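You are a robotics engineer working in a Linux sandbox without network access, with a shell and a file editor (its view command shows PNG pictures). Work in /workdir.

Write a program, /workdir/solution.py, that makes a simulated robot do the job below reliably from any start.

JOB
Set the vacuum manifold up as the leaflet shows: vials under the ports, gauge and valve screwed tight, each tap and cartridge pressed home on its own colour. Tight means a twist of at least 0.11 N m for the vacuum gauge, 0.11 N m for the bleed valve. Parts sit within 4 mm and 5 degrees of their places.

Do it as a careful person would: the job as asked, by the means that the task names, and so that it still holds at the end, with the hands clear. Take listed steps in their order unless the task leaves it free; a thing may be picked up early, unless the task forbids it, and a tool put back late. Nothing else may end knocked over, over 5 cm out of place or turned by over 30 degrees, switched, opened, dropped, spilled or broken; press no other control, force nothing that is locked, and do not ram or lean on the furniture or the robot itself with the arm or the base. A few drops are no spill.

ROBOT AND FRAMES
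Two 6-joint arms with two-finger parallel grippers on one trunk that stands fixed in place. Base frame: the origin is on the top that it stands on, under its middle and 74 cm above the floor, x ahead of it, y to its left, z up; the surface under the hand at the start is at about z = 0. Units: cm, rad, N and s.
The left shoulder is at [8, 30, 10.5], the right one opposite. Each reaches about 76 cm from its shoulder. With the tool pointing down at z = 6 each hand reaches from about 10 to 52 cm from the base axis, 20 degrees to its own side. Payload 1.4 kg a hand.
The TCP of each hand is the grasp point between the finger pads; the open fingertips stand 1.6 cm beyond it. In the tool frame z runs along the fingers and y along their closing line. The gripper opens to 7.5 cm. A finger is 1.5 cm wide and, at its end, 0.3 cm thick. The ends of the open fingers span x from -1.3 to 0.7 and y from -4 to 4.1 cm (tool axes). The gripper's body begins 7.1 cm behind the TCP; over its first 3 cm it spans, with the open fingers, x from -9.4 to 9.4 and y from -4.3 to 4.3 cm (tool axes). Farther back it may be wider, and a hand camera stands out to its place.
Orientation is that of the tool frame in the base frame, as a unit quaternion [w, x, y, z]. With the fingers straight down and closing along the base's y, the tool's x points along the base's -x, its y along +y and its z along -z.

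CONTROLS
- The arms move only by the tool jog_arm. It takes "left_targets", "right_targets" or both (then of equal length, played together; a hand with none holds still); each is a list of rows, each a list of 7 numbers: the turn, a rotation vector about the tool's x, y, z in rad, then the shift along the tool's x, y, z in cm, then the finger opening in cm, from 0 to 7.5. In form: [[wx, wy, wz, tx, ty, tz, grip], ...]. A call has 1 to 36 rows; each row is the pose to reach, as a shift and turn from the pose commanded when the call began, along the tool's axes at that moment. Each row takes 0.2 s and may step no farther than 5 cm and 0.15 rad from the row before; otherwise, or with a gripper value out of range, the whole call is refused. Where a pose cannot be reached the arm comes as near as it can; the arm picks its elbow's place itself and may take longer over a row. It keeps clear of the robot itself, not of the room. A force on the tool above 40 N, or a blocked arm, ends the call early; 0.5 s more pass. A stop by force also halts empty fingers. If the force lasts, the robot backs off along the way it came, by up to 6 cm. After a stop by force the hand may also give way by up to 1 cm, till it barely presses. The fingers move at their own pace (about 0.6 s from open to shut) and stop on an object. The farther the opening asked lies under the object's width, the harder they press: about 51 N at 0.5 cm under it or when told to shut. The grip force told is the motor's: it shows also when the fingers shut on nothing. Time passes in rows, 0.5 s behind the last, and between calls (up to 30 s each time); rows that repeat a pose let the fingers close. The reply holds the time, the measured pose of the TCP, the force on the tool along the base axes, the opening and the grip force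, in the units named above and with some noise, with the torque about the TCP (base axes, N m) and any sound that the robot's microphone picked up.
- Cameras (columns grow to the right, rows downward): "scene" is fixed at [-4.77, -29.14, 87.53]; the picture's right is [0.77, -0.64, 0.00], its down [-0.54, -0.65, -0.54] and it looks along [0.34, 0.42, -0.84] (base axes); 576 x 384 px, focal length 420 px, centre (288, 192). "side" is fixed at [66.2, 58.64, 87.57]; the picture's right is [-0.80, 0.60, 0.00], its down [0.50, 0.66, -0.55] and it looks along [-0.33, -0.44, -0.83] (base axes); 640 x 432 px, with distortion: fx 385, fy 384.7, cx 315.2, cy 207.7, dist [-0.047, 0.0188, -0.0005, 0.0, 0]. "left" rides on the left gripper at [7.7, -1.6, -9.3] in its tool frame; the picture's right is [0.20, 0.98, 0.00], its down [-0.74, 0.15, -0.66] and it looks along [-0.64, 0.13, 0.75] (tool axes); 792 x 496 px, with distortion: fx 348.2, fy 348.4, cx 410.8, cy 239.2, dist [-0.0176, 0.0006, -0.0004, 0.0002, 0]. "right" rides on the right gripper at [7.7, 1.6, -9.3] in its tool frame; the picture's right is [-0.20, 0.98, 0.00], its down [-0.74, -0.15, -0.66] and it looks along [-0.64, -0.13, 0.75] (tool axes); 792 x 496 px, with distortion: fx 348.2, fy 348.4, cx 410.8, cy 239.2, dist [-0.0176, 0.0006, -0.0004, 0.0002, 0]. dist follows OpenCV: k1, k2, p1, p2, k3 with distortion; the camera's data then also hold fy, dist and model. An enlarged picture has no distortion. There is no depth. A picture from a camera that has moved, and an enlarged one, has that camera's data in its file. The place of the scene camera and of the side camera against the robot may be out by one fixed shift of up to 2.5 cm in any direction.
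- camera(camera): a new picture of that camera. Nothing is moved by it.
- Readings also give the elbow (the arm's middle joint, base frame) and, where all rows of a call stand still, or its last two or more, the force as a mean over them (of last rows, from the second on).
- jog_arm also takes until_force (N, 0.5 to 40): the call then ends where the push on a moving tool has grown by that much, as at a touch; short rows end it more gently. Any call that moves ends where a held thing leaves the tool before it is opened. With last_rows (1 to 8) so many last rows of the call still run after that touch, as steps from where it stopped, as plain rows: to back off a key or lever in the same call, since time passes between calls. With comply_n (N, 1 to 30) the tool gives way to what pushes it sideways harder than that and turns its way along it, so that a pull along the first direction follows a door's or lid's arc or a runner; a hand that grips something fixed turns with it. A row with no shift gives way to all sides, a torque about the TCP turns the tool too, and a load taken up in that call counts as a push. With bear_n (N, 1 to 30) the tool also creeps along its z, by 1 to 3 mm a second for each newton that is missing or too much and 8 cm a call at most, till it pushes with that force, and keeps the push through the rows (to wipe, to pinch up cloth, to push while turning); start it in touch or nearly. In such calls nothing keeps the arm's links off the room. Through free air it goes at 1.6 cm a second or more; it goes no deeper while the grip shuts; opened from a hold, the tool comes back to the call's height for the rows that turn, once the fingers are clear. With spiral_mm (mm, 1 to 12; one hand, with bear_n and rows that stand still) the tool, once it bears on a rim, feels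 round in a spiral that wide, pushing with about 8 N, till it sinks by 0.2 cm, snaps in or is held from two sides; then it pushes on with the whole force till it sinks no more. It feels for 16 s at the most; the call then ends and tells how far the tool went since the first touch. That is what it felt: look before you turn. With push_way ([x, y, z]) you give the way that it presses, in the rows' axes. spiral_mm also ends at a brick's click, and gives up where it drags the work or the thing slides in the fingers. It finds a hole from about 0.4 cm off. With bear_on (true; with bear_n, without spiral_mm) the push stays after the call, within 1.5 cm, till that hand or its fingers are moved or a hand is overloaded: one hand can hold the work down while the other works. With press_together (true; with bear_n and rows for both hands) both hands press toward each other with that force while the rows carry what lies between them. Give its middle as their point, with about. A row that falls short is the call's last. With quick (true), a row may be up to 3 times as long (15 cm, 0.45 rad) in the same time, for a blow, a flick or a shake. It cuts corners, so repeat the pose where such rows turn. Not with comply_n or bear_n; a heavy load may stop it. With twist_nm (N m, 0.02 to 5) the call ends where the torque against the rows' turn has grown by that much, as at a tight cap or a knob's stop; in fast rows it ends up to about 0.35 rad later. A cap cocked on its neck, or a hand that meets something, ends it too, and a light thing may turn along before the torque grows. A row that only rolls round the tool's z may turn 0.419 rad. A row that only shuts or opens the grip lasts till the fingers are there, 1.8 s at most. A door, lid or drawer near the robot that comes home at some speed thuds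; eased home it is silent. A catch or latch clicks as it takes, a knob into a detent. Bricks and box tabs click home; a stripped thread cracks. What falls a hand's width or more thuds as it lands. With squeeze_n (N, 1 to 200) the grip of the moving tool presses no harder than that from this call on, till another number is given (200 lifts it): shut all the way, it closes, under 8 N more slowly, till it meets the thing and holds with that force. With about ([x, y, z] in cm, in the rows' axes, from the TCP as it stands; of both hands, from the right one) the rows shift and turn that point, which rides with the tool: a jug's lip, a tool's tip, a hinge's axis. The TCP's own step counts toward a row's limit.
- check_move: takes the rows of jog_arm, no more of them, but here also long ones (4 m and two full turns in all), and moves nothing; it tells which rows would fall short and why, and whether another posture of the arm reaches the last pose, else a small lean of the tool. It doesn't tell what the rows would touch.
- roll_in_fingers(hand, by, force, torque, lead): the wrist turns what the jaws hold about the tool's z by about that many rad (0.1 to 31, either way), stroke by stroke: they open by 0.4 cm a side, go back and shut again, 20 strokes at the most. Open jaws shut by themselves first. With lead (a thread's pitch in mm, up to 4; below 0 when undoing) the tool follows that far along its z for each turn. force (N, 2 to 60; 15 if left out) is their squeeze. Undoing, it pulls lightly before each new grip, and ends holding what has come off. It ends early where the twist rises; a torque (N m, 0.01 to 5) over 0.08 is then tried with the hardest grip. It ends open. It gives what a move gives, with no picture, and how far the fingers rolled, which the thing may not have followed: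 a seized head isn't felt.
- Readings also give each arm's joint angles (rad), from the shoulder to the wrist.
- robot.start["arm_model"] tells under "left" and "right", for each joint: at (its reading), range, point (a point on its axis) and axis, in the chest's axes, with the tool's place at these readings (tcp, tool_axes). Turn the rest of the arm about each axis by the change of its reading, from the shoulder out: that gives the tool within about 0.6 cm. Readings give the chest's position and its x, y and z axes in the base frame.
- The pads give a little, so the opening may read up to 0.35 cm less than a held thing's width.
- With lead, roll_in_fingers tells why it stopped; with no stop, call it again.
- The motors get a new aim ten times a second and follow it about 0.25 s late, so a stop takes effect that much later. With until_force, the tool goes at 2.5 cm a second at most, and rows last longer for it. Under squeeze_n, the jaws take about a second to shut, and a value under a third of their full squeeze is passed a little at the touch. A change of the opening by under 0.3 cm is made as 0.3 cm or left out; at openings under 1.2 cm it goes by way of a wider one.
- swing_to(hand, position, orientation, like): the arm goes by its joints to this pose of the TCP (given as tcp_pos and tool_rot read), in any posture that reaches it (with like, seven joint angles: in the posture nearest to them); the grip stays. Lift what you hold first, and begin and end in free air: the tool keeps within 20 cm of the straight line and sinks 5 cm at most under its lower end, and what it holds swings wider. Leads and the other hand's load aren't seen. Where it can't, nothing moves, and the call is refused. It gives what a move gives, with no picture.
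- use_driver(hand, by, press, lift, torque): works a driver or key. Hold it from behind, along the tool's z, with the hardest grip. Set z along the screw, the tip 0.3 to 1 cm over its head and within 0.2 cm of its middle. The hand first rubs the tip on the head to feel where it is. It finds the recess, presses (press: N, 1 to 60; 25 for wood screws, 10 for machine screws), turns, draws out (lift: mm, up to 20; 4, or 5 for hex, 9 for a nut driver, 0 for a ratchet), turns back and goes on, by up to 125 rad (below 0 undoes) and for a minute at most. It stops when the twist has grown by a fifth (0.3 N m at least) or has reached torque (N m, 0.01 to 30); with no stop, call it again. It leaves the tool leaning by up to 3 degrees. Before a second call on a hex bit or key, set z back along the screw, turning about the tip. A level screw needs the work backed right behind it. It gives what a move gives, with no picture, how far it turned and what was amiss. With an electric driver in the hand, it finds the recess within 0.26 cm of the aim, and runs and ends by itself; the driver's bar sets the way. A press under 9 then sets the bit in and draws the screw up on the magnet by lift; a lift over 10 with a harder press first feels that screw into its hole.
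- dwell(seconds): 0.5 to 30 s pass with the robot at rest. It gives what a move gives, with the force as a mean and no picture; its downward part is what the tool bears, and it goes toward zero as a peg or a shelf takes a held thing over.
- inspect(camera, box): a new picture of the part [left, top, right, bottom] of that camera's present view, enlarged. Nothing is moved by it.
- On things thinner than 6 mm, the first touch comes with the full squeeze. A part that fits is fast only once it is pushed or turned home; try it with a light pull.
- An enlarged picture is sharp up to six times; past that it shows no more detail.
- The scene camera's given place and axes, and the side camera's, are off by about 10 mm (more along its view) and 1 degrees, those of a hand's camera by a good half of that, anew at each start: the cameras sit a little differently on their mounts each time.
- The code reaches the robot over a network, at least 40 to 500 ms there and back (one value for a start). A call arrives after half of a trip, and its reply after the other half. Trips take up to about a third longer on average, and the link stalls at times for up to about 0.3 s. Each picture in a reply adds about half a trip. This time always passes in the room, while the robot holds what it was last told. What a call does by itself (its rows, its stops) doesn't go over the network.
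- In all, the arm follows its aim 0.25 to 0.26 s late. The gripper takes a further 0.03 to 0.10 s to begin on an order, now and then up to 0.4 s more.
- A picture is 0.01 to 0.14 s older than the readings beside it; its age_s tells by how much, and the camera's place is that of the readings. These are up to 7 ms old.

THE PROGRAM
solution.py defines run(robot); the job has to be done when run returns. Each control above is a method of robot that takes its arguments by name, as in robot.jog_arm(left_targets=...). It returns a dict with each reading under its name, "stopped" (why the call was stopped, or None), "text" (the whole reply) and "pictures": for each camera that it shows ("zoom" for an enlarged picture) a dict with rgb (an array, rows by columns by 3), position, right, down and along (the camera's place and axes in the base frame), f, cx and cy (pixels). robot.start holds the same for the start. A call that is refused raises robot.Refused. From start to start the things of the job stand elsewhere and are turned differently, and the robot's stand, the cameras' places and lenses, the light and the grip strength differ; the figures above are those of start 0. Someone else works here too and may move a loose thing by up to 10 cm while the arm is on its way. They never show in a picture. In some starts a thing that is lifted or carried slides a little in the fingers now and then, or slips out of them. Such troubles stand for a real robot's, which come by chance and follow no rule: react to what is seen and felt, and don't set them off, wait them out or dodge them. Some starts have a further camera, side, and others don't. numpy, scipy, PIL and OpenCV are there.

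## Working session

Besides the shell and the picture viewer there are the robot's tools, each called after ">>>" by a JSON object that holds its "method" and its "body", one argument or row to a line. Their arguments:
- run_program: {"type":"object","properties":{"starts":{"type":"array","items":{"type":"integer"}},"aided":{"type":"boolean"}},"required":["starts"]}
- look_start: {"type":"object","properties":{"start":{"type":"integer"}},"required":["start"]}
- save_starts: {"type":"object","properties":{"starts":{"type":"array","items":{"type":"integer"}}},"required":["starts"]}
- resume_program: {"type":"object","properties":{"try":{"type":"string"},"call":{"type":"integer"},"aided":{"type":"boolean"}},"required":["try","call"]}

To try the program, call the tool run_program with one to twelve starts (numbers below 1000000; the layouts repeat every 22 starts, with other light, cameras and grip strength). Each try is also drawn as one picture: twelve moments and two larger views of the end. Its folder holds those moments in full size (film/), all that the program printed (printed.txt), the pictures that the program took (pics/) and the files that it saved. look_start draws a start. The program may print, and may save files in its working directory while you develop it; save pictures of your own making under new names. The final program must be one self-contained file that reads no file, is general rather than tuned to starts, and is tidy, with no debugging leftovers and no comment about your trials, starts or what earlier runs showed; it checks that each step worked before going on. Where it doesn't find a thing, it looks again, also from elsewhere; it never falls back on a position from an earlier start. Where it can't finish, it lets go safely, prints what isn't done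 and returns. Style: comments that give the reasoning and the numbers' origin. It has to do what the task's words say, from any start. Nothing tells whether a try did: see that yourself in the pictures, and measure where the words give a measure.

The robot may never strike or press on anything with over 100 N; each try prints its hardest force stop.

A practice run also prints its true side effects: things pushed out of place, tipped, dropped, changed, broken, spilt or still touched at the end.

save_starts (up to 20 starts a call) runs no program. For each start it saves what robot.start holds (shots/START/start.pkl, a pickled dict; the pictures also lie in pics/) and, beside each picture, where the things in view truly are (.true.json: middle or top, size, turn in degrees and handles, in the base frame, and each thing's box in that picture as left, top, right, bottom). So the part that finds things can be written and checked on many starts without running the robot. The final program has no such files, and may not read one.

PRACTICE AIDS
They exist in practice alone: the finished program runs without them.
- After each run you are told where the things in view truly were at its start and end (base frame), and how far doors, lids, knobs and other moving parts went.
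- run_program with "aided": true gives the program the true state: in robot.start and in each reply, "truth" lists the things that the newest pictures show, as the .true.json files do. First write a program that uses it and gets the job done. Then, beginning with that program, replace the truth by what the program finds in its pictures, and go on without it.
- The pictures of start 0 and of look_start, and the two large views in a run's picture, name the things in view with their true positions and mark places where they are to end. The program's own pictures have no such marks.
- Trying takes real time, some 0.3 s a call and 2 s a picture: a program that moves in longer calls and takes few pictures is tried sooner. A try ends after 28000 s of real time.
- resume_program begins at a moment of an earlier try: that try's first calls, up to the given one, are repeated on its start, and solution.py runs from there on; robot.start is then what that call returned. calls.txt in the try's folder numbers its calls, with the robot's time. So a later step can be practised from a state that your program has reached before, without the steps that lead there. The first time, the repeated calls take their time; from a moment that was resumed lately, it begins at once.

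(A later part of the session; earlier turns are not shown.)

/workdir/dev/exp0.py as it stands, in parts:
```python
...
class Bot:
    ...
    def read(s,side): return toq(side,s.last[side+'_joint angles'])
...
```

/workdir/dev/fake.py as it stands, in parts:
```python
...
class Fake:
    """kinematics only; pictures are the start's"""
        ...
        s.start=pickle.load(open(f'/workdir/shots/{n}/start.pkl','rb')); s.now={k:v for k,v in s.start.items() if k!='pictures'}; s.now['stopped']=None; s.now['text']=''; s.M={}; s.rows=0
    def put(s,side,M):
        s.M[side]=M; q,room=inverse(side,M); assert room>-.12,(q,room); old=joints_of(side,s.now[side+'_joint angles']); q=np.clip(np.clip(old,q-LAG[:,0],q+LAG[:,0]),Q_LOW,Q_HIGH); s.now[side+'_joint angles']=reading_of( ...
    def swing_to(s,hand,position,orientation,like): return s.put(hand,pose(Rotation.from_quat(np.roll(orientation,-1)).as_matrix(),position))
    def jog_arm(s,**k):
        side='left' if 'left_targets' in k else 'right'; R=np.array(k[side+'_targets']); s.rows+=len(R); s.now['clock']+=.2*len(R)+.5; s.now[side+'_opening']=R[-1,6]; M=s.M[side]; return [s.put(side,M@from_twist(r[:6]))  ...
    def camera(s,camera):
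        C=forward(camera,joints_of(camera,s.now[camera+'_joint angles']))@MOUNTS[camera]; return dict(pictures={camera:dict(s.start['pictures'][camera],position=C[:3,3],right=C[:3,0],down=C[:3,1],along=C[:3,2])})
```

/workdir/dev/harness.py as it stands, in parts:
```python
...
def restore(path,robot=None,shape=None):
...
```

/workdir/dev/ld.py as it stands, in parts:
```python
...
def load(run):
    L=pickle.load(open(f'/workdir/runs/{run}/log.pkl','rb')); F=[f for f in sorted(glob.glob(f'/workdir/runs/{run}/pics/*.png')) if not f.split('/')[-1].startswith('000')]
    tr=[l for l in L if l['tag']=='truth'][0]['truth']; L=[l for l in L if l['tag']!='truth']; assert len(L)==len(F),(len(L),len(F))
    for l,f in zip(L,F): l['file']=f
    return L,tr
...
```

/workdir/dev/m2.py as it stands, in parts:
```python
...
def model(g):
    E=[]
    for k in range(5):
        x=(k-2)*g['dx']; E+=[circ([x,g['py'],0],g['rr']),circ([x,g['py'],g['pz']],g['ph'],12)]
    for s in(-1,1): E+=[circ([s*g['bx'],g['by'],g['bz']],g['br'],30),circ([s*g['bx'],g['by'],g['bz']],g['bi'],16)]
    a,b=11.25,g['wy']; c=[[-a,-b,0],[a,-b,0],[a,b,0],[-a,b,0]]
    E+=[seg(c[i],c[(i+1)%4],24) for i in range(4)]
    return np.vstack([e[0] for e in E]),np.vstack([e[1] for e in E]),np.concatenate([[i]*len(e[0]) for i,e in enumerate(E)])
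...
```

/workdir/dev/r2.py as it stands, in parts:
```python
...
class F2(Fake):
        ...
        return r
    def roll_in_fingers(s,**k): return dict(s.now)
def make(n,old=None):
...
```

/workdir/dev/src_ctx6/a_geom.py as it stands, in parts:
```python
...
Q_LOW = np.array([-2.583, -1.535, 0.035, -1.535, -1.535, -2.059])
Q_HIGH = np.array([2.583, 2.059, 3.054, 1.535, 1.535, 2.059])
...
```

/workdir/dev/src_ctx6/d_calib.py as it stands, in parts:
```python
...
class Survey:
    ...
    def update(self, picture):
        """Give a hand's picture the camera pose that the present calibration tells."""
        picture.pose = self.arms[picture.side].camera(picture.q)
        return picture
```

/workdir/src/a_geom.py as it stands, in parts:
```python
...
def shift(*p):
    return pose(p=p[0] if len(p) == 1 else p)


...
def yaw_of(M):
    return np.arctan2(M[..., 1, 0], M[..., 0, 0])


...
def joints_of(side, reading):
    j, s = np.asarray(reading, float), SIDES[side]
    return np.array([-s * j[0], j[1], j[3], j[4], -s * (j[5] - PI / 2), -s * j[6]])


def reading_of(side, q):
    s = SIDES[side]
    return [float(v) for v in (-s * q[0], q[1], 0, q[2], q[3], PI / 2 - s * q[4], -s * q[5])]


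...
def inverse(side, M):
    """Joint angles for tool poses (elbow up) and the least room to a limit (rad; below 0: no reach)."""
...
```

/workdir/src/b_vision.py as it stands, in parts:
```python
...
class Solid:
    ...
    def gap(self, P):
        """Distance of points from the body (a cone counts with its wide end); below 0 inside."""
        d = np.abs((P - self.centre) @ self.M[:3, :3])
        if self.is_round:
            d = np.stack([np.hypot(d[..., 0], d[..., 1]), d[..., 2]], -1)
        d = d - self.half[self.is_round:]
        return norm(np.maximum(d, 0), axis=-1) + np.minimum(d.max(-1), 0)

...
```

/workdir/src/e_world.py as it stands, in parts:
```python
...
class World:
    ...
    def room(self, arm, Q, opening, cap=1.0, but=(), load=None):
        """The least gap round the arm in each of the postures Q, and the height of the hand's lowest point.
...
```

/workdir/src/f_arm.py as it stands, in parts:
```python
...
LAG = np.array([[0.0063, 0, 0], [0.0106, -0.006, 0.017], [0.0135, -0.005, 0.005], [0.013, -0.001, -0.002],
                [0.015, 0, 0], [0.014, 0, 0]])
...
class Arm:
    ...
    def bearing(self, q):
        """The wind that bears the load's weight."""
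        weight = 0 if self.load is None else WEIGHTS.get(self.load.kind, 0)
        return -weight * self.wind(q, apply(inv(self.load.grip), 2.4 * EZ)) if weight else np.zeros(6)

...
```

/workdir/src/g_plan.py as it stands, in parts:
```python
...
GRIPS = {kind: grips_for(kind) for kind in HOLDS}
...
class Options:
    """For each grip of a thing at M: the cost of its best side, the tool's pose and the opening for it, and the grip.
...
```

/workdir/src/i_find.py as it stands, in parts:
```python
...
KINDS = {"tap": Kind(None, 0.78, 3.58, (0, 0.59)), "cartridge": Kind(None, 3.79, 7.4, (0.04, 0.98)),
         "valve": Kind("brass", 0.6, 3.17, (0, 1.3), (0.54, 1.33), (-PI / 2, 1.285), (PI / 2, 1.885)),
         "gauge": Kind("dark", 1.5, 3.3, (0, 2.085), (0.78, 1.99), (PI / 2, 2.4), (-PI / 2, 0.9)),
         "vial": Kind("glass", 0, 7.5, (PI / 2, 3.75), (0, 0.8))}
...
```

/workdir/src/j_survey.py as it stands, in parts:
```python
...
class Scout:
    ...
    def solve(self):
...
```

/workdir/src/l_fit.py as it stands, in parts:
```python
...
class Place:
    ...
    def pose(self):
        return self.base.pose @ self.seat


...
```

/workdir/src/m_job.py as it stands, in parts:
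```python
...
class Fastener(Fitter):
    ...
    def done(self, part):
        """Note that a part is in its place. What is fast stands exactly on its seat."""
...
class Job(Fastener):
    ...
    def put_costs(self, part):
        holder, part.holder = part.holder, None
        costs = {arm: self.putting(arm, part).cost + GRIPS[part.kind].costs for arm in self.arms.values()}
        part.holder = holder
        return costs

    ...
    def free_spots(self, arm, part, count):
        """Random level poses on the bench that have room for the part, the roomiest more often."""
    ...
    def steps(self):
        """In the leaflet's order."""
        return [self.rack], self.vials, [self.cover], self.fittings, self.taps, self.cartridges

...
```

```bash
cd /workdir/dev; grep -n "purple tap" /tmp/r2_0.txt | cut -c1-170 | head -24; grep -h " dip" /tmp/r2_*.txt | cut -d']' -f2- | cut -c1-130; grep -h "press 8" /tmp/r2_*.txt | awk '{print $8}' | sort -n | uniq -c | tr '\n' ';'; grep -n -B3 -A12 "PLAN cover" /tmp/r2_9.txt | cut -c1-160 | head -40
```

```text
214:[297 t503 c13 p92] PLAN purple tap 7.2
215:[299 t507 c13 p93] take purple tap right slant 90 width 1.12 open 2.9 askew 0 score 0.9 100 moved [0. 0. 0.] at [ 16.13 -21.23   0.52]
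220:[304 t513 c14 p94] stage purple tap 30 cost 30.9 [ 19.   -16.42   0.59] slope 0.0
276:[385 t644 c18 p117] PLAN purple tap 10.2
277:[389 t654 c18 p118] take purple tap left slant 48 width 1.12 open 2.9 askew 0 score 0.9 100 moved [0. 0. 0.] at [ 19.   -16.42   0.59]
282:[395 t661 c19 p119] stage purple tap 30 cost 31.0 [ 24.   -11.42   0.59] slope 0.0
284:[400 t669 c19 p120] PLAN purple tap 13.2
285:[403 t672 c19 p121] take purple tap left slant 48 width 1.12 open 2.9 askew 0 score 0.9 100 moved [0. 0. 0.] at [ 24.   -11.42   0.59]
290:[408 t678 c19 p122] stage purple tap 30 cost 30.9 [24.   -6.42  0.59] slope 0.0
292:[413 t686 c20 p123] PLAN purple tap 16.2
293:[416 t690 c20 p124] take purple tap left slant 48 width 1.12 open 2.9 askew 0 score 0.9 100 moved [0. 0. 0.] at [24.   -6.42  0.59]
298:[421 t696 c20 p125] stage purple tap 30 cost 31.0 [ 21.5  -13.92   0.59] slope 0.0
300:[426 t704 c20 p126] PLAN purple tap 19.2
301:[429 t708 c20 p127] take purple tap left slant 48 width 1.12 open 2.9 askew 0 score 0.9 100 moved [0. 0. 0.] at [ 21.5  -13.92   0.59]
306:[434 t714 c21 p128] stage purple tap 30 cost 30.9 [ 21.5  -13.92   0.59] slope 0.0
308:[439 t726 c21 p129] PLAN purple tap 22.2
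309:[442 t728 c21 p130] take purple tap left slant 56 width 1.12 open 2.9 askew 0 score 0.9 100 moved [0. 0. 0.] at [ 21.5  -13.92   0.59]
314:[448 t735 c21 p131] stage purple tap 30 cost 30.9 [ 16.5  -13.92   0.59] slope 0.0
316:[453 t743 c22 p132] PLAN purple tap 25.2
317:[456 t746 c22 p133] take purple tap left slant 48 width 1.12 open 2.9 askew 0 score 0.9 100 moved [0. 0. 0.] at [ 16.5  -13.92   0.59]
322:[461 t752 c22 p134] stage purple tap 30 cost 31.0 [ 19.   -16.42   0.59] slope 0.0
324:[466 t763 c22 p135] PLAN purple tap 28.2
325:[469 t766 c22 p136] take purple tap left slant 56 width 1.12 open 2.9 askew 0 score 0.9 100 moved [0. 0. 0.] at [ 19.   -16.42   0.59]
330:[474 t772 c23 p137] stage purple tap 30 cost 31.0 [ 21.5  -13.92   0.59] slope 0.0
    dip [-10.3   4.8] reach 0.23 corners [-0.92 -0.92 -1.01 -1.01] at [-0.23  0.49] -0.0 force [-0.4  0.2  0.7]
    dip [10.3  4.8] reach 0.19 corners [-0.72 -0.73 -0.82 -0.83] at [0.06 0.45] 0.2 force [-0.4  0.2  0.7]
    dip [-10.3  -4.8] reach 0.15 corners [-1.13 -1.14 -0.72 -0.73] at [ 0.25 -0.6 ] -0.7 force [-0.5 -1.3 -0.4]
    dip [-10.3  -4.8] reach 0.26 corners [-1.07 -1.11 -0.69 -0.73] at [ 0.2  -0.63] -0.3 force [-0.5 -1.3 -0.4]
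    dip [10.3 -4.8] reach 0.32 corners [-0.57 -0.5  -0.8  -0.72] at [-0.05 -0.31] 0.0 force [-0.2 -0.2 -0.5]
    dip [10.3 -4.8] reach 0.28 corners [-0.72 -0.67 -0.86 -0.81] at [ 0.12 -0.44] -0.1 force [-0.2 -0.2 -0.5]
    dip [10.3  4.8] reach 0.13 corners [-1.08 -1.06 -1.07 -1.06] at [0.19 0.53] 0.0 force [-0.7  0.1 -0.6]
    dip [10.3  4.8] reach 0.16 corners [-1.   -0.98 -0.99 -0.97] at [0.21 0.54] 0.1 force [-0.7  0.1 -0.6]
    dip [10.3 -4.8] reach 0.32 corners [-1.05 -1.07 -1.06 -1.09] at [ 0.15 -0.55] 0.1 force [-0.3 -0.9 -0.4]
    dip [10.3  4.8] reach 0.16 corners [-1.12 -1.08 -1.05 -1.  ] at [0.29 0.62] 0.1 force [ 0.4  0.2 -0.8]
    dip [-10.3  -4.8] reach 0.17 corners [-1.11 -1.08 -0.8  -0.77] at [ 0.17 -0.5 ] -0.6 force [ 0.3 -1.2  0.4]
    dip [-10.3  -4.8] reach 0.13 corners [-1.07 -0.98 -0.26 -0.17] at [ 0.53 -0.26] 0.3 force [ 0.6 -0.4 -0.1]
    dip [-10.3   4.8] reach 0.12 corners [-1.01 -1.02 -0.63 -0.65] at [0.18 0.43] 0.2 force [ 0.6 -0.4 -0.1]
    dip [-10.3  -4.8] reach 0.5 corners [-1.04 -1.04 -1.06 -1.06] at [-0.18 -0.49] -0.0 force [ 0.2 -0.3 -0.2]
    dip [-10.3  -4.8] reach 0.15 corners [-0.98 -1.01 -1.01 -1.04] at [-0.21 -0.57] 0.1 force [ 0.2 -0.3 -0.2]
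    dip [-10.3   4.8] reach 0.37 corners [-1.26 -1.24 -0.91 -0.89] at [0.25 0.55] 0.3 force [ 0.4 -0.5  0.3]
    dip [-10.3   4.8] reach 0.16 corners [-1.06 -1.01 -1.11 -1.06] at [-0.23  0.63] 0.1 force [ 0.4 -0.5  0.3]
    dip [10.3 -4.8] reach 0.54 corners [-1.05 -1.07 -1.15 -1.17] at [ 0.1  -0.52] -0.5 force [-0.4  0.  -0.7]
    dip [10.3  4.8] reach 0.14 corners [-0.83 -0.82 -0.88 -0.88] at [0.13 0.49] -0.0 force [-0.1 -0.3  0.6]
    dip [10.3 -4.8] reach 0.21 corners [-1.13 -1.11 -1.06 -1.05] at [ 0.25 -0.42] -0.0 force [ 0.2 -0.7 -0.7]
    dip [10.3 -4.8] reach 0.32 corners [-1.12 -1.17 -0.97 -1.01] at [ 0.4  -0.57] -0.0 force [ 0.2 -0.7 -0.7]
    dip [10.3  4.8] reach 0.16 corners [-1.05 -1.04 -1.03 -1.02] at [0.2  0.55] -0.0 force [-0.1 -0.4 -0.1]
    dip [10.3  4.8] reach 0.2 corners [-0.35 -0.31 -1.1  -1.06] at [-0.53  0.6 ] -0.0 force [-0.1 -0.4 -0.1]
    dip [-10.3   4.8] reach 0.19 corners [-1.03 -0.94 -1.14 -1.05] at [-0.25  0.72] -0.0 force [-0.1 -0.4 -0.1]
    dip [-10.3  -4.8] reach 0.48 corners [-1.04 -1.04 -1.05 -1.05] at [-0.18 -0.49] -0.0 force [ 0.3 -1.   0.3]
    dip [-10.3  -4.8] reach 0.36 corners [-0.85 -0.93  0.42  0.33] at [ 0.77 -0.63] 0.0 force [ 0.3 -1.   0.3]
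    dip [10.3 -4.8] reach 0.33 corners [-0.9  -1.   -0.06 -0.15] at [ 0.82 -0.73] -0.2 force [ 0.3 -1.   0.3]
    dip [-10.3   4.8] reach 0.16 corners [-0.98 -1.04 -0.08 -0.14] at [0.58 0.3 ] -0.1 force [ 0.3 -1.   0.3]
    dip [-10.3  -4.8] reach 0.36 corners [-0.86 -0.94  0.41  0.33] at [ 0.78 -0.61] 0.0 force [ 0.3 -1.   0.3]
    dip [10.3 -4.8] reach 0.33 corners [-0.93 -0.98 -0.07 -0.13] at [ 0.83 -0.64] -0.2 force [ 0.3 -1.   0.3]
    dip [-10.3   4.8] reach 0.16 corners [-0.97 -1.05 -0.07 -0.15] at [0.58 0.28] -0.1 force [ 0.3 -1.   0.3]
    dip [-10.3  -4.8] reach 0.2 corners [-1.05 -1.07 -1.09 -1.11] at [-0.21 -0.53] 0.0 force [ 0.3 -1.   0.3]
      3 28;      7 29;     10 30;     14 31;     15 32;     25 33;      7 34;      5 35;      7 36;      3 37;      3 38;      2 40;      2 41;      1 42;      2 43;      4 44;      3 45;      4 46;      1 49;109-[164 t243 c7 p50]    measure [(0.9, 100, 0), (0.9, 100, 0), (0.9, 100, 0), (0.9, 100, 0)] grip [0. 0. 0. 0. 0. 0.] base [0. 0. 0. 0. 0. 0.] cam [0. 0. 0. 0.
110-        offset [ 0.  0. -0.] tilt [ 0. -0.] yaw -59.0 doubt [0.05 0.05 0.04]
111-[164 t243 c7 p50] SET vial 2
112:[164 t243 c7 p50] PLAN cover 3.1
113-[167 t251 c7 p51] take cover left slant 30 width 1.1 open 2.9 askew 0 score 0.9 100 moved [0. 0. 0.] at [33.15 43.63  3.99]
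114-[167 t251 c7 p51]    paint None
115-[169 t255 c7 p51]    close on [0.01 0.04 0.  ] [0.01 0.04 0.  ] spare 0.4
116-[170 t256 c7 p51]    opening 1.1 want 1.1
117-[172 t257 c7 p52]    in hand 0.9 100 [ 0. -0. -0.  0. -0.  0.] opening 1.1
118-[175 t273 c7 p52]    post right  473 78 worth 0.73 far 38 up 0.49
119-[176 t273 c7 p53]    in hand 0.9 100 [-0. -0.  0. -0. -0.  0.] opening 1.1
120-[179 t274 c7 p55]    measure [(0.9, 100, 0), (0.9, 100, 0), (0.9, 100, 0), (0.9, 100, 0), (0.9, 100, 0), (0.9, 100, 0)] grip [0. 0. 0. 0. 0. 0.] base [0. 0.
121-        offset [ 0.73 -0.17  4.08] tilt [-2.5  0.4] yaw -0.0 doubt [0.06 0.05 0.04]
122-[182 t275 c7 p57]    measure [(0.9, 100, 0), (0.9, 100, 0), (0.9, 100, 0), (0.9, 100, 0), (0.9, 100, 0), (0.9, 100, 0)] grip [0. 0. 0. 0. 0. 0.] base [0. 0.
123-        offset [ 0.73 -0.14  4.01] tilt [-2.5  0.3] yaw -0.1 doubt [0.06 0.05 0.04]
124-[185 t276 c7 p59]    measure [(0.9, 100, 0), (0.9, 100, 0), (0.9, 100, 0), (0.9, 100, 0), (0.9, 100, 0), (0.9, 100, 0)] grip [0. 0. 0. 0. 0. 0.] base [0. 0.
--
159-[232 t322 c8 p84] TROUBLE the cover does not go in
160-[232 t322 c8 p84] stage cover 8 cost 4.9 [11.5  58.07  4.  ] slope 1.0
161-[235 t334 c8 p85]    in hand 0.9 100 [-0.  0.  0.  0. -0.  0.] opening 1.1
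162:[238 t340 c9 p85] PLAN cover 3.1
163-[240 t342 c9 p86] take cover left slant 10 width 1.1 open 1.9 askew 0 score 0.9 100 moved [0. 0. 0.] at [11.5  58.07  4.  ]
164-[240 t342 c9 p86]    paint None
165-[243 t347 c9 p86]    close on [-0.01 -0.02 -0.05] [-0.01 -0.02 -0.05] spare 0.4
166-[244 t347 c9 p86]    opening 1.1 want 1.1
167-[246 t349 c9 p87]    in hand 0.9 100 [-0.  0.  0.  0.  0.  0.] opening 1.1
168-[248 t358 c9 p87]    post right stays 509 75 worth 1.06 far 38 up 0.49
169-[249 t358 c9 p88]    in hand 0.9 100 [-0.  0. -0.  0.  0.  0.] opening 1.1
170-[252 t359 c9 p90]    measure [(0.9, 100, 0), (0.9, 100, 0), (0.9, 100, 0), (0.9, 100, 0), (0.9, 100, 0), (0.9, 100, 0)] grip [0. 0. 0. 0. 0. 0.] base [0. 0.
171-        offset [ 0.04 -0.05  3.51] tilt [-0.2 -0. ] yaw -0.0 doubt [0.06 0.05 0.04]
172-[255 t365 c9 p91]    in hand 0.9 100 [-0.  0.  0. -0. -0. -0.] opening 1.1
173-[255 t365 c9 p91]    dip [-10.3  -4.8] reach 0.2 corners [-1.05 -1.07 -1.09 -1.11] at [-0.21 -0.53] 0.0 force [ 0.3 -1.   0.3]
174-[256 t366 c9 p91]    sink 0 [-0.14 -0.24 -0.2 ] force [ 0.3 -1.   0.3]
```

```bash
cd /workdir/dev; python - <<'EOF'
s=open('r2.py').read()
s=s.replace("    def roll_in_fingers","""    def put(s,side,M):
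        r=Fake.put(s,side,M)
        if hasattr(s,'job') and s.job.arms[side].load is not None:
            q=inverse(side,M)[0]; q=q-s.job.arms[side].bearing(q); old=s.last.get(side,q); q=np.clip(np.clip(old,q-LAG[:,0],q+LAG[:,0]),Q_LOW,Q_HIGH); s.now[side+'_joint angles']=reading_of(side,q)
        s.last[side]=joints_of(side,s.now[side+'_joint angles']); return dict(s.now)
    last={}
    def roll_in_fingers""")
open('r2.py','w').write(s)
EOF
cat > f9.py <<'EOF'
from r2 import *
n=int(sys.argv[1]); S=make(n)
for st in S.steps()[:4]:
    for p in st: p.pose=S.places[p].pose; S.done(p)
for p in S.taps+S.cartridges:
    g=GRIPS[p.kind]; p.pose0=p.pose
    c=S.put_costs(p)
    print(p.name,S.places[p].pose[:3,3],{a.side:sorted((round(float(v[k]),1),int(np.degrees(g.slants[k]))) for k in np.flatnonzero(np.isfinite(v)))[:40:3] for a,v in c.items()})
    p.pose=S.places[p].pose; S.done(p)
EOF
python f9.py 0 | grep -v SET | cut -c1-330
```

```text
red tap [26.75 12.39 11.42] {'left': [(0.8, 20), (1.1, 20), (1.2, 29), (1.3, 20), (2.2, 42), (2.3, 42), (3.0, 42), (3.1, 42), (3.2, 48), (3.5, 48), (4.1, 48), (4.3, 48), (4.8, 65), (5.2, 56)], 'right': [(0.9, 29), (1.7, 29), (2.5, 42), (2.6, 42), (3.1, 48), (3.2, 48), (3.4, 42), (3.4, 42), (3.5, 56), (3.8, 20), (3.9, 48), (4.3, 
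yellow tap [25.95 16.1  11.42] {'left': [(0.8, 20), (1.1, 10), (1.2, 20), (1.4, 20), (2.3, 42), (2.5, 42), (3.1, 42), (3.2, 48), (3.4, 42), (3.9, 48), (4.1, 56), (4.3, 65), (4.9, 56), (5.1, 65)], 'right': [(1.6, 29), (3.1, 42), (3.8, 42), (4.0, 42), (4.6, 48), (4.8, 48), (5.0, 65), (5.5, 65), (5.9, 65), (6.6, 77), (7.5, 77), (7.
green tap [25.16 19.82 11.42] {'left': [(0.8, 29), (1.2, 10), (1.3, 10), (1.6, 20), (2.4, 42), (2.4, 42), (3.2, 42), (3.2, 42), (3.4, 42), (3.9, 48), (4.2, 56), (4.4, 65), (4.5, 48), (5.0, 77)], 'right': [(3.6, 42), (4.3, 48), (4.5, 42), (5.1, 48), (5.2, 56), (5.4, 65), (6.0, 56), (6.2, 65), (7.8, 77), (8.6, 77)]}
blue tap [24.36 23.53 11.42] {'left': [(0.8, 29), (1.2, 29), (1.4, 29), (2.1, 20), (2.6, 42), (3.0, 42), (3.3, 42), (3.5, 42), (3.8, 42), (4.0, 48), (4.2, 48), (4.4, 56), (4.5, 65), (4.8, 48)], 'right': [(4.3, 42), (4.8, 48), (5.1, 42), (5.6, 48), (5.9, 56), (6.6, 56), (8.5, 77)]}
purple tap [23.56 27.25 11.42] {'left': [(0.9, 29), (1.2, 29), (1.7, 29), (2.5, 42), (3.4, 42), (3.5, 48), (4.2, 48), (4.7, 56), (5.6, 56)], 'right': [(5.6, 48), (6.4, 48), (6.6, 56), (7.3, 56)]}
red cartridge [26.75 12.39 14.25] {'left': [(1.3, 42), (1.5, 42), (1.6, 42), (1.8, 42), (1.8, 48), (2.0, 42), (2.2, 48), (2.3, 42), (2.5, 48), (2.6, 48), (2.8, 48), (2.9, 48), (3.1, 48), (3.1, 56)], 'right': [(1.3, 42), (1.5, 48), (1.8, 48), (2.1, 42), (2.1, 42), (2.4, 42), (2.4, 42), (2.5, 56), (2.6, 48), (2.8, 48), (2.8, 48), 
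yellow cartridge [25.95 16.1  14.25] {'left': [(1.3, 42), (1.5, 42), (1.6, 48), (2.1, 42), (2.1, 42), (2.2, 42), (2.2, 56), (2.3, 48), (2.5, 48), (2.5, 48), (2.7, 48), (2.8, 56), (2.9, 56), (3.1, 56)], 'right': [(2.3, 42), (2.8, 42), (3.2, 56), (3.4, 56), (3.9, 56), (4.5, 48), (5.3, 56), (5.8, 65), (6.2, 90), (6.4, 77), (6.4, 90
green cartridge [25.16 19.82 14.25] {'left': [(1.3, 42), (1.6, 42), (1.6, 48), (2.1, 42), (2.3, 56), (2.5, 42), (2.5, 48), (2.6, 42), (2.7, 48), (2.7, 48), (2.9, 56), (3.0, 56), (3.2, 48), (3.3, 56)], 'right': [(4.3, 48), (4.8, 48), (6.6, 42), (11.0, 90)]}
blue cartridge [24.36 23.53 14.25] {'left': [(1.7, 42), (2.2, 42), (2.4, 48), (2.6, 48), (2.8, 56), (3.0, 56), (3.3, 48), (3.8, 65), (4.0, 65), (4.1, 65), (4.3, 65), (5.5, 59), (6.4, 77), (8.9, 59)], 'right': [(8.5, 59)]}
purple cartridge [23.56 27.25 14.25] {'left': [(2.7, 42), (3.1, 48), (3.5, 48), (3.8, 48), (4.2, 48), (4.3, 56), (4.5, 48), (5.0, 56), (10.0, 59)], 'right': [(8.7, 59)]}
```

```bash
cd /workdir/dev; cat > f9.py <<'EOF'
from r2 import *
n=int(sys.argv[1]); S=make(n)
for st in S.steps()[:4]:
    for p in st: p.pose=S.places[p].pose; S.done(p)
def desc(g,k):
    M=g.poses[k]; return f"{int(round(np.degrees(g.slants[k])))}{'+' if M[1,1]>0 else '-'}"
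import collections
p=S.taps[4]; g=GRIPS['tap']
for a,v in S.put_costs(p).items(): print('put',a.side,dict(collections.Counter(desc(g,k) for k in np.flatnonzero(np.isfinite(v)))))
for a in S.arms.values():
    C=collections.Counter()
    for M in S.free_spots(a,p,30)@KINDS['tap'].poses[0]:
        v=Options(S.world,a,p,M,True,4).cost; C.update({desc(g,k) for k in np.flatnonzero(np.isfinite(v))})
    print('take',a.side,sorted(C.items(),key=lambda c:int(c[0][:-1])))
a=S.arms['left']; P=S.places[p].pose
for k in range(len(g.poses)):
    if g.slants[k]>.9 and g.slants[k]<1.6 and g.costs[k]<1.1 and k%6==1:
        T=P@g.turns@g.poses[k]; Q,r=a.model.solve(T,2); r2=a.model.solve(shift(0,0,2.1)@T,1)[1]; gap,low=S.world.room(a,Q,2,.8,[p,*S.arms.values()]); ok=np.minimum(r,r2+.03)>.07
        print(desc(g,k),'reach',ok.sum(),'gaps',gap[ok].round(2))
EOF
python f9.py 0 | grep -v SET | cut -c1-330
```

```text
put left {'20+': 1, '30+': 2, '10-': 2, '20-': 2, '30-': 2, '42-': 6, '48-': 6, '56-': 6}
put right {'48-': 6, '56-': 6}
take left [('42+', 14), ('48+', 15), ('56+', 16), ('65+', 18), ('65-', 10), ('75+', 16), ('77-', 11), ('77+', 16), ('90-', 19), ('90+', 19), ('105-', 15), ('105+', 14), ('120-', 17), ('120+', 11), ('135-', 14)]
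take right [('42+', 6), ('48+', 12), ('56+', 17), ('65+', 20), ('65-', 6), ('75+', 20), ('77+', 21), ('77-', 11), ('90-', 22), ('90+', 22), ('105+', 14), ('105-', 10), ('120+', 10), ('120-', 8), ('135-', 1)]
```

```bash
cd /workdir/dev; sed -i 's/ and g.costs\[k\]<1.1 and k%6==1:/ and abs(g.poses[k][2,3]-3.05)<9 and desc(g,k) not in seen:\n        seen.add(desc(g,k))/; s/^a=S.arms\[.left.\]; P=/seen=set(); a=S.arms["left"]; P=/; s/g.slants\[k\]>.9/g.slants[k]>.7/' f9.py; python f9.py 0 | grep -v SET | tail -12 | cut -c1-330; python - <<'EOF'
from sv import *
from m_job import *
print(Q_LOW,Q_HIGH)
EOF
```

```text
77+ reach 0 gaps []
90+ reach 0 gaps []
60+ reach 2 gaps [-0.88 -1.68]
75+ reach 2 gaps [-1.  -1.8]
42- reach 7 gaps [ 0.8  -0.24 -1.39 -0.49  0.8   0.8   0.8 ]
48- reach 4 gaps [ 0.8  -1.2   0.63  0.8 ]
56- reach 2 gaps [0.8 0.8]
65- reach 1 gaps [0.49]
77- reach 0 gaps []
90- reach 0 gaps []
60- reach 2 gaps [-0.42 -1.19]
75- reach 0 gaps []
[-2.58 -1.53  0.04 -1.53 -1.53 -2.06] [2.58 2.06 3.05 1.53 1.53 2.06]
```

```bash
cd /workdir; ls shots | tr '\n' ' '; ls /tmp/found*; ls runs | tr '\n' ' '; python - <<'EOF'
import json,glob
for n in range(22):
    T={}
    for f in glob.glob(f'shots/{n}/pics/*.true.json'):
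        d=json.load(open(f)); d=d if isinstance(d,list) else d.get('things',d)
        for t in d: T[t['name']]=t
    print(n,[(k[:14],v.get('middle') or v.get('top'),v.get('turn') or v.get('turn_deg')) for k,v in T.items() if 'tank' in k or 'holder' in k or 'leafl' in k])
EOF
```

```text
0 1 10 11 12 13 14 15 16 17 18 19 2 20 21 22 23 3 4 5 6 7 8 9 /tmp/found0.pkl
/tmp/found1.pkl
/tmp/found10.pkl
/tmp/found12.pkl
/tmp/found2.pkl
/tmp/found3.pkl
/tmp/found4.pkl
/tmp/found5.pkl
/tmp/found6.pkl
/tmp/found7.pkl
/tmp/found8.pkl
/tmp/found9.pkl
003_start2 004_start0 004_start1 004_start2 004_start3 005_start1 005_start23 005_start45 006_start0 006_start10 006_start13 006_start19 006_start2 006_start7 007_start0 007_start10 007_start19 007_start2 007_start7 008_start0 008_start11 008_start2 009_start0 009_start1 009_start10 009_start2 009_start3 009_start4 009_start5 009_start6 009_start7 009_start8 009_start9 010_start10 010_start12 010_start4 010_start9 011_start10 011_start4 011_start9 012_start4 013_start4 014_start33 014_start34 014_start35 014_start36 014_start37 014_start38 014_start39 014_start40 014_start41 014_start42 014_start43 0 [('manifold tank', None, None)]
1 [('manifold tank', None, None)]
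2 [('manifold tank', None, None)]
3 [('manifold tank', None, None)]
4 [('manifold tank', None, None)]
5 [('manifold tank', None, None)]
6 [('manifold tank', None, None)]
7 [('manifold tank', None, None)]
8 [('manifold tank', None, None)]
9 [('manifold tank', None, None)]
10 [('manifold tank', None, None)]
11 [('manifold tank', None, None)]
12 [('manifold tank', None, None)]
13 [('manifold tank', None, None)]
14 [('manifold tank', None, None)]
15 [('manifold tank', None, None)]
16 [('manifold tank', None, None)]
17 [('manifold tank', None, None)]
18 [('manifold tank', None, None)]
19 [('manifold tank', None, None)]
20 [('manifold tank', None, None)]
21 [('manifold tank', None, None)]
```

```bash
cd /workdir; python - <<'EOF'
import json,glob
for n in range(22):
    T={}
    for f in glob.glob(f'shots/{n}/pics/*.true.json'):
        d=json.load(open(f)); d=d if isinstance(d,list) else d.get('things',d)
        for t in d: T[t['name']]=t
    t=T['manifold tank']
    if n==0: print(t, list(T))
    print(n,{k:v for k,v in t.items() if k not in('box','size','name')})
EOF
cd dev; python - <<'EOF'
from sv import *
from m_job import *
for n in (0,1,2,3,4,5,6,7,8,9,10,12):
    S=restore(f'/tmp/found{n}.pkl'); print(n,*[(t.pose[:2,3].round(1),round(np.degrees(yaw_of(t.pose)))) for t in (S.tank,S.holders,S.leaflet)])
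EOF
```

```text
{'name': 'manifold tank', 'centre': [22.6, 18.2, 5.0], 'size': [25.1, 11.5, 10.0], 'yaw': -78.0, 'tilt': 0, 'foot_top_z': [0.0, 10.0]} ['manifold tank', 'manifold tube rack', 'manifold cover', 'collection vial', 'red manifold tap', 'red cartridge', 'yellow manifold tap', 'yellow cartridge', 'green manifold tap', 'green cartridge', 'blue manifold tap', 'blue cartridge']
0 {'centre': [22.6, 18.2, 5.0], 'yaw': -78.0, 'tilt': 0, 'foot_top_z': [0.0, 10.0]}
1 {'centre': [31.1, 18.9, 5.0], 'yaw': -90.0, 'tilt': 0, 'foot_top_z': [0.0, 10.0]}
2 {'centre': [19.9, -5.7, 5.0], 'yaw': 179.0, 'tilt': 0, 'foot_top_z': [0.0, 10.0]}
3 {'centre': [22.2, -13.1, 5.0], 'yaw': -14.0, 'tilt': 0, 'foot_top_z': [0.0, 10.0]}
4 {'centre': [31.0, 18.7, 5.0], 'yaw': -90.0, 'tilt': 0, 'foot_top_z': [0.0, 10.0]}
5 {'centre': [24.1, 10.4, 5.0], 'yaw': 34.0, 'tilt': 0, 'foot_top_z': [0.0, 10.0]}
6 {'centre': [24.3, -18.4, 5.0], 'yaw': 0.0, 'tilt': 0, 'foot_top_z': [0.0, 10.0]}
7 {'centre': [27.3, 13.8, 5.0], 'yaw': 157.0, 'tilt': 0, 'foot_top_z': [0.0, 10.0]}
8 {'centre': [31.0, 18.7, 5.0], 'yaw': -90.0, 'tilt': 0, 'foot_top_z': [0.0, 10.0]}
9 {'centre': [31.0, 13.7, 5.0], 'yaw': -90.0, 'tilt': 0, 'foot_top_z': [0.0, 10.0]}
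10 {'centre': [26.1, 15.4, 5.0], 'yaw': 3.0, 'tilt': 0, 'foot_top_z': [0.0, 10.0]}
11 {'centre': [20.5, 22.4, 5.0], 'yaw': 93.0, 'tilt': 0, 'foot_top_z': [0.0, 10.0]}
12 {'centre': [24.4, 19.4, 5.0], 'yaw': 89.0, 'tilt': 0, 'foot_top_z': [0.0, 10.0]}
13 {'centre': [18.9, 5.8, 5.0], 'yaw': 126.0, 'tilt': 0, 'foot_top_z': [0.0, 10.0]}
14 {'centre': [31.0, 13.7, 5.0], 'yaw': -90.0, 'tilt': 0, 'foot_top_z': [0.0, 10.0]}
15 {'centre': [26.6, 11.8, 5.0], 'yaw': -91.0, 'tilt': 0, 'foot_top_z': [0.0, 10.0]}
16 {'centre': [27.3, 14.2, 5.0], 'yaw': -112.0, 'tilt': 0, 'foot_top_z': [0.0, 10.0]}
17 {'centre': [31.0, 18.7, 5.0], 'yaw': -90.0, 'tilt': 0, 'foot_top_z': [0.0, 10.0]}
18 {'centre': [20.3, -0.2, 5.0], 'yaw': -179.0, 'tilt': 0, 'foot_top_z': [0.0, 10.0]}
19 {'centre': [23.9, -14.1, 5.0], 'yaw': -83.0, 'tilt': 0, 'foot_top_z': [0.0, 10.0]}
20 {'centre': [18.6, -2.0, 5.0], 'yaw': -179.0, 'tilt': 0, 'foot_top_z': [0.0, 10.0]}
21 {'centre': [20.0, 13.3, 5.0], 'yaw': 20.0, 'tilt': 0, 'foot_top_z': [0.0, 10.0]}
0 (array([22.8, 19.3]), 102) (array([40.1, -7.4]), 0) (array([58.4, 17.6]), -1)
1 (array([29.8, 20.9]), -89) (array([38.9, -6.2]), 1) (array([55. , 21.4]), 1)
2 (array([21. , -5.6]), 179) (array([ 39.2, -36.9]), 0) (array([ 55. , -10.7]), -1)
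3 (array([ 20.8, -12.8]), -13) (array([ 39.7, -46.7]), 1) (array([ 54.8, -22.9]), 7)
4 (array([31.9, 19.3]), -91) (array([39.8, -7.9]), -1) (array([60.4, 20.8]), -1)
5 (array([22.8,  9.4]), 34) (array([ 39.1, -17.3]), 0) (array([57.3,  9.9]), -4)
6 (array([ 23.5, -18.3]), -178) (array([ 40.2, -36.7]), 1) (array([55.7, -8.8]), 0)
7 (array([27.7, 13.8]), 158) (array([ 39.2, -16.3]), 1) (array([57.8,  9.1]), 2)
8 (array([31.4, 19.2]), 88) (array([39.1, -8.1]), -2) (array([57.4, 19.5]), -1)
9 (array([31.4, 14.2]), -90) (array([ 39.6, -12.9]), -1) (array([58.5, 14.5]), -2)
10 (array([24.7, 15.8]), -176) (array([39.9, -6.3]), 1) (array([58.3, 15.9]), -1)
12 (array([23.6, 18.6]), 90) (array([39.1, -6.2]), 1) (array([56.7, 21.6]), -1)
```

```bash
cd /workdir; for n in 33 34 35 36 37 38 39 40 41 42 43; do echo -n "$((n-22)): "; grep "big tank" runs/014_start$n/log.txt | head -2 | cut -d']' -f2- | tr '\n' ' '; echo; done; cat dev/f4.py; cat dev/f5.py; cat dev/f3.py; grep -n -A22 "def tank_shape" src/c_shapes.py
```

```text
11:  big tank 0.64 841 (array([19.21, 21.37]), 94) 
12:  big tank 0.62 1134 (array([23.59, 18.67]), 90) 
13:  big tank 0.6 1424 (array([19.57,  4.67]), 127) 
14:  big tank 0.66 1321 (array([29.39, 15.62]), -88)  big tank 0.33 518 (array([40.44,  7.81]), -88) 
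15:  big tank 0.53 1169 (array([26.75, 13.17]), -90)  big tank 0.53 1169 (array([26.75, 13.17]), -90) 
16:  big tank 0.49 1129 (array([26.99, 15.  ]), -112)  big tank 0.49 1129 (array([26.99, 15.  ]), -112) 
17:  big tank 0.64 1128 (array([30.08, 19.89]), -91) 
18:  big tank 0.63 1722 (array([21.43, -0.43]), -180) 
19:  big tank 0.6 1753 (array([ 23.26, -13.05]), -83)  big tank 0.58 1963 (array([ 23.3 , -13.06]), -83) 
20:  big tank 0.75 1085 (array([19.08, -2.2 ]), 180)  big tank 0.16 206 (array([ 19.25, -18.68]), 98) 
21:  big tank 0.5 1196 (array([18.13, 13.08]), 21)  big tank 0.5 1196 (array([18.13, 13.08]), 21) 
from sv import *
from m_job import *
for n in map(int,sys.argv[1:]):
    S=restore(f'/tmp/found{n}.pkl') if n<11 else survey(n)
    S.parts=[t for t in S.world.things.values() if t.kind in KINDS]
    old={t.name:(t.pose,getattr(t,'score',0)) for t in S.parts}
    P=S.bench_points(); low,high=np.r_[P.min(0)[:2]-5,.6],np.r_[P.max(0)[:2]+5,7.1]
    for t in S.parts: t.pose=None
    t0=time.time(); find_parts(S.world,S.views(),S.parts,low,high); out=[]
    for t in S.parts:
        c=[(norm(middle_of(t)-middle_of(t,old[u.name][0])),old[u.name][1],np.degrees(angle_between(t.pose[:3,2],old[u.name][0][:3,2]))) for u in S.parts if (u.kind,u.colour)==(t.kind,t.colour) and old[u.name][0] is not None and t.pose is not None]
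        if t.pose is None: out.append(f'{t.name}: NONE (was {old[t.name][1]:.2f})')
        elif not c: out.append(f'{t.name}: NEW {t.score:.2f} {middle_of(t)}')
        else:
            d,sc,an=min(c)
            if d>.4 or an>15 or t.score<SURE: out.append(f'{t.name}: {t.score:.2f} was {sc:.2f} d {d:.1f} {an:.0f}deg')
    print(n,f'{time.time()-t0:.0f}s',{k:round(float(np.mean([t.score for t in S.parts if t.kind==k and t.pose is not None] or [0])),2) for k in KINDS},out,flush=True)
    for t in S.parts:
        if t.pose is None and t.kind!='vial' and old[t.name][0] is not None: t.pose=old[t.name][0]
    save(S,f'/tmp/new{n}')
from sv import *
from m_job import *
import i_find
n=int(sys.argv[1]); name=sys.argv[2]
S=restore(f'/tmp/found{n}.pkl') if n<11 else survey(n)
t=S.world.things[name]; print('was',t.pose is not None and (middle_of(t),t.pose[:3,2])); old=t.pose
if len(sys.argv)>3:
    for u in S.world.things.values():
        if u.kind in KINDS: u.pose=None
t.pose=None
P=S.bench_points(); low,high=np.r_[P.min(0)[:2]-5,.6],np.r_[P.max(0)[:2]+5,7.1]
fs=i_find.fit_seed
def f(thing,views,seed,world):
    r=fs(thing,views,seed,world); print(' seed',seed,r and (round(r.score,2),r.seen,middle_of(thing,r.pose),r.pose[:3,2])); return r
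i_find.fit_seed=f
print(find_parts(S.world,S.views(),[t],low,high)); print(t.pose is not None and t.score)
from sv import *
from i_find import *
def prepared(n):
    f=f'/tmp/prep{n}.pkl'
    if os.path.exists(f): return restore(f)
    S=survey(n); W=S.world; S.rack.pose=None; y0=S.holders.pose[1,3]; lo,hi=np.array([5,y0-35]),np.array([70,y0+85])
    V=[View(p,W.screens(p)) for p in S.pictures]; S.tank=W.add(Thing('tank',tank_shape()))
    for t,g in((S.rack,rack_guesses),(S.tank,tank_guesses)):
        M=g(V,lo,hi)[0]; t.pose=fit(t.shape,M,[v.picture for v in best_views(V,M[:3,3]+[0,0,4],8)],spread([.05,.05,3],[.7,.7,.02]),narrowing(1,.12),lambda p:W.screens(p)).pose
    S.leaflet.pose=max(((fit(leaflet_shape(),S.holders.pose@flat(x,y,a),[v.picture for v in best_views(V,S.holders.pose[:3,3]+[22,24,10],8)],spread([.3,.3,3],[2,2,.05]),narrowing(2,.2),lambda p:W.screens(p))) for x in(15.5,18.5) for y in(22,24.5,27) for a in(-.04,.04)),key=lambda r:r.score).pose
    save(S,f[:-4]); return S
def parts(W):
    out=[Thing(f'vial {k+1}',vial_shape(),'vial') for k in range(5)]+[Thing('gauge',gauge_shape()),Thing('valve',valve_shape())]
    out+=[Thing(f'{c} {k}',f(v),k,c) for k,f in(('tap',tap_shape),('cartridge',cartridge_shape)) for c,v in COLOURS.items()]
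    return [W.add(t) for t in out]
if __name__=='__main__':
  ims=[]
  for n in map(int,sys.argv[1:]):
    S=prepared(n); W=S.world; W.log=[]; y0=S.holders.pose[1,3]; T=parts(W); t=time.time()
    find_parts(W,S.pictures,T,[5,y0-35,.6],[70,y0+65,7]); print(n,round(time.time()-t,1),'missing',[t.name for t in T if t.pose is None],'min',min(t.score for t in T if t.pose is not None).round(2))
    print('   rest',[(l[0],float(l[1]),float(l[2]),l[3].round().tolist()) for l in W.log if l[1]>.35 and not l[4]])
    V=[View(p,W.screens(p,T)) for p in S.pictures]
    for t in T:
        if t.pose is None: ims.append(np.zeros((90,90,3),np.uint8)); continue
        im=draw((best_views(V,apply(t.pose,[0,0,2]),1) or V)[0].picture,[(t.shape,t.pose)],180,12); ims.append(label(cv2.resize(im,(90,90),interpolation=cv2.INTER_AREA),f'{t.score*100:.0f} {t.merit*100:.0f} {np.degrees(np.arcsin(t.pose[2,2])):.0f}'))
    save(S,f'/tmp/found{n}')
  sheet(ims,17)
126:def tank_shape(glass=True):
127-    """The hose barb points along x and the label is on the side toward -y. These two alone tell its ends apart."""
128-    a, b = TANK_HALF
129-    to_barb = frame(EX, EZ, [a, 2.5, 2.9])
130-    barb = [(0, 0), (0.78, 0), (0.78, 0.5), (0.4, 0.5), (0.4, 2.6), (0, 2.6)]
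131-
132-    def outline(eye):
133-        # Of the glass only the outline is sure: within it all is a little darker and greener.
134-        rows, look = [], DARK + 0.3 * GLASS
135-        for k, (half, other) in enumerate(((a, b), (b, a))):
136-            for s in (-1, 1):
137-                out, along = s * np.eye(3)[k], np.eye(3)[1 - k] * (other - 1)
138-                for z, up in ((TANK_TOP - 0.1, 1), (0.05, -1)):
139-                    if (eye @ out > half) != ((eye[2] - z) * up > 0):
140-                        middle = out * (half - 0.05) + z * EZ
141-                        rows.append(line(middle - along, middle + along, 60 if k else 30, out + up * EZ, look))
142-        for s, t in ((1, 1), (1, -1), (-1, 1), (-1, -1)):
143-            sides = flanks(eye, 0.7, TANK_TOP - 0.7, 0.6, 0.6, 24, look, s * (a - 0.6), t * (b - 0.6))
144-            rows.append(sides[(sides[:, 6] * s > 0) & (sides[:, 7] * t > 0)])
145-        hose = turned_edges(apply(inv(to_barb), eye), barb, [ANY] * 5, 0.25)
146-        return np.vstack(rows * glass + [moved_edges(to_barb, hose)])
147-
148-    label = moved_edges(frame(-EY, EX, [0, -b, 1.97]), rectangle(span(5.52), span(0.72), 0, 24, 5, corner=0.1))
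```

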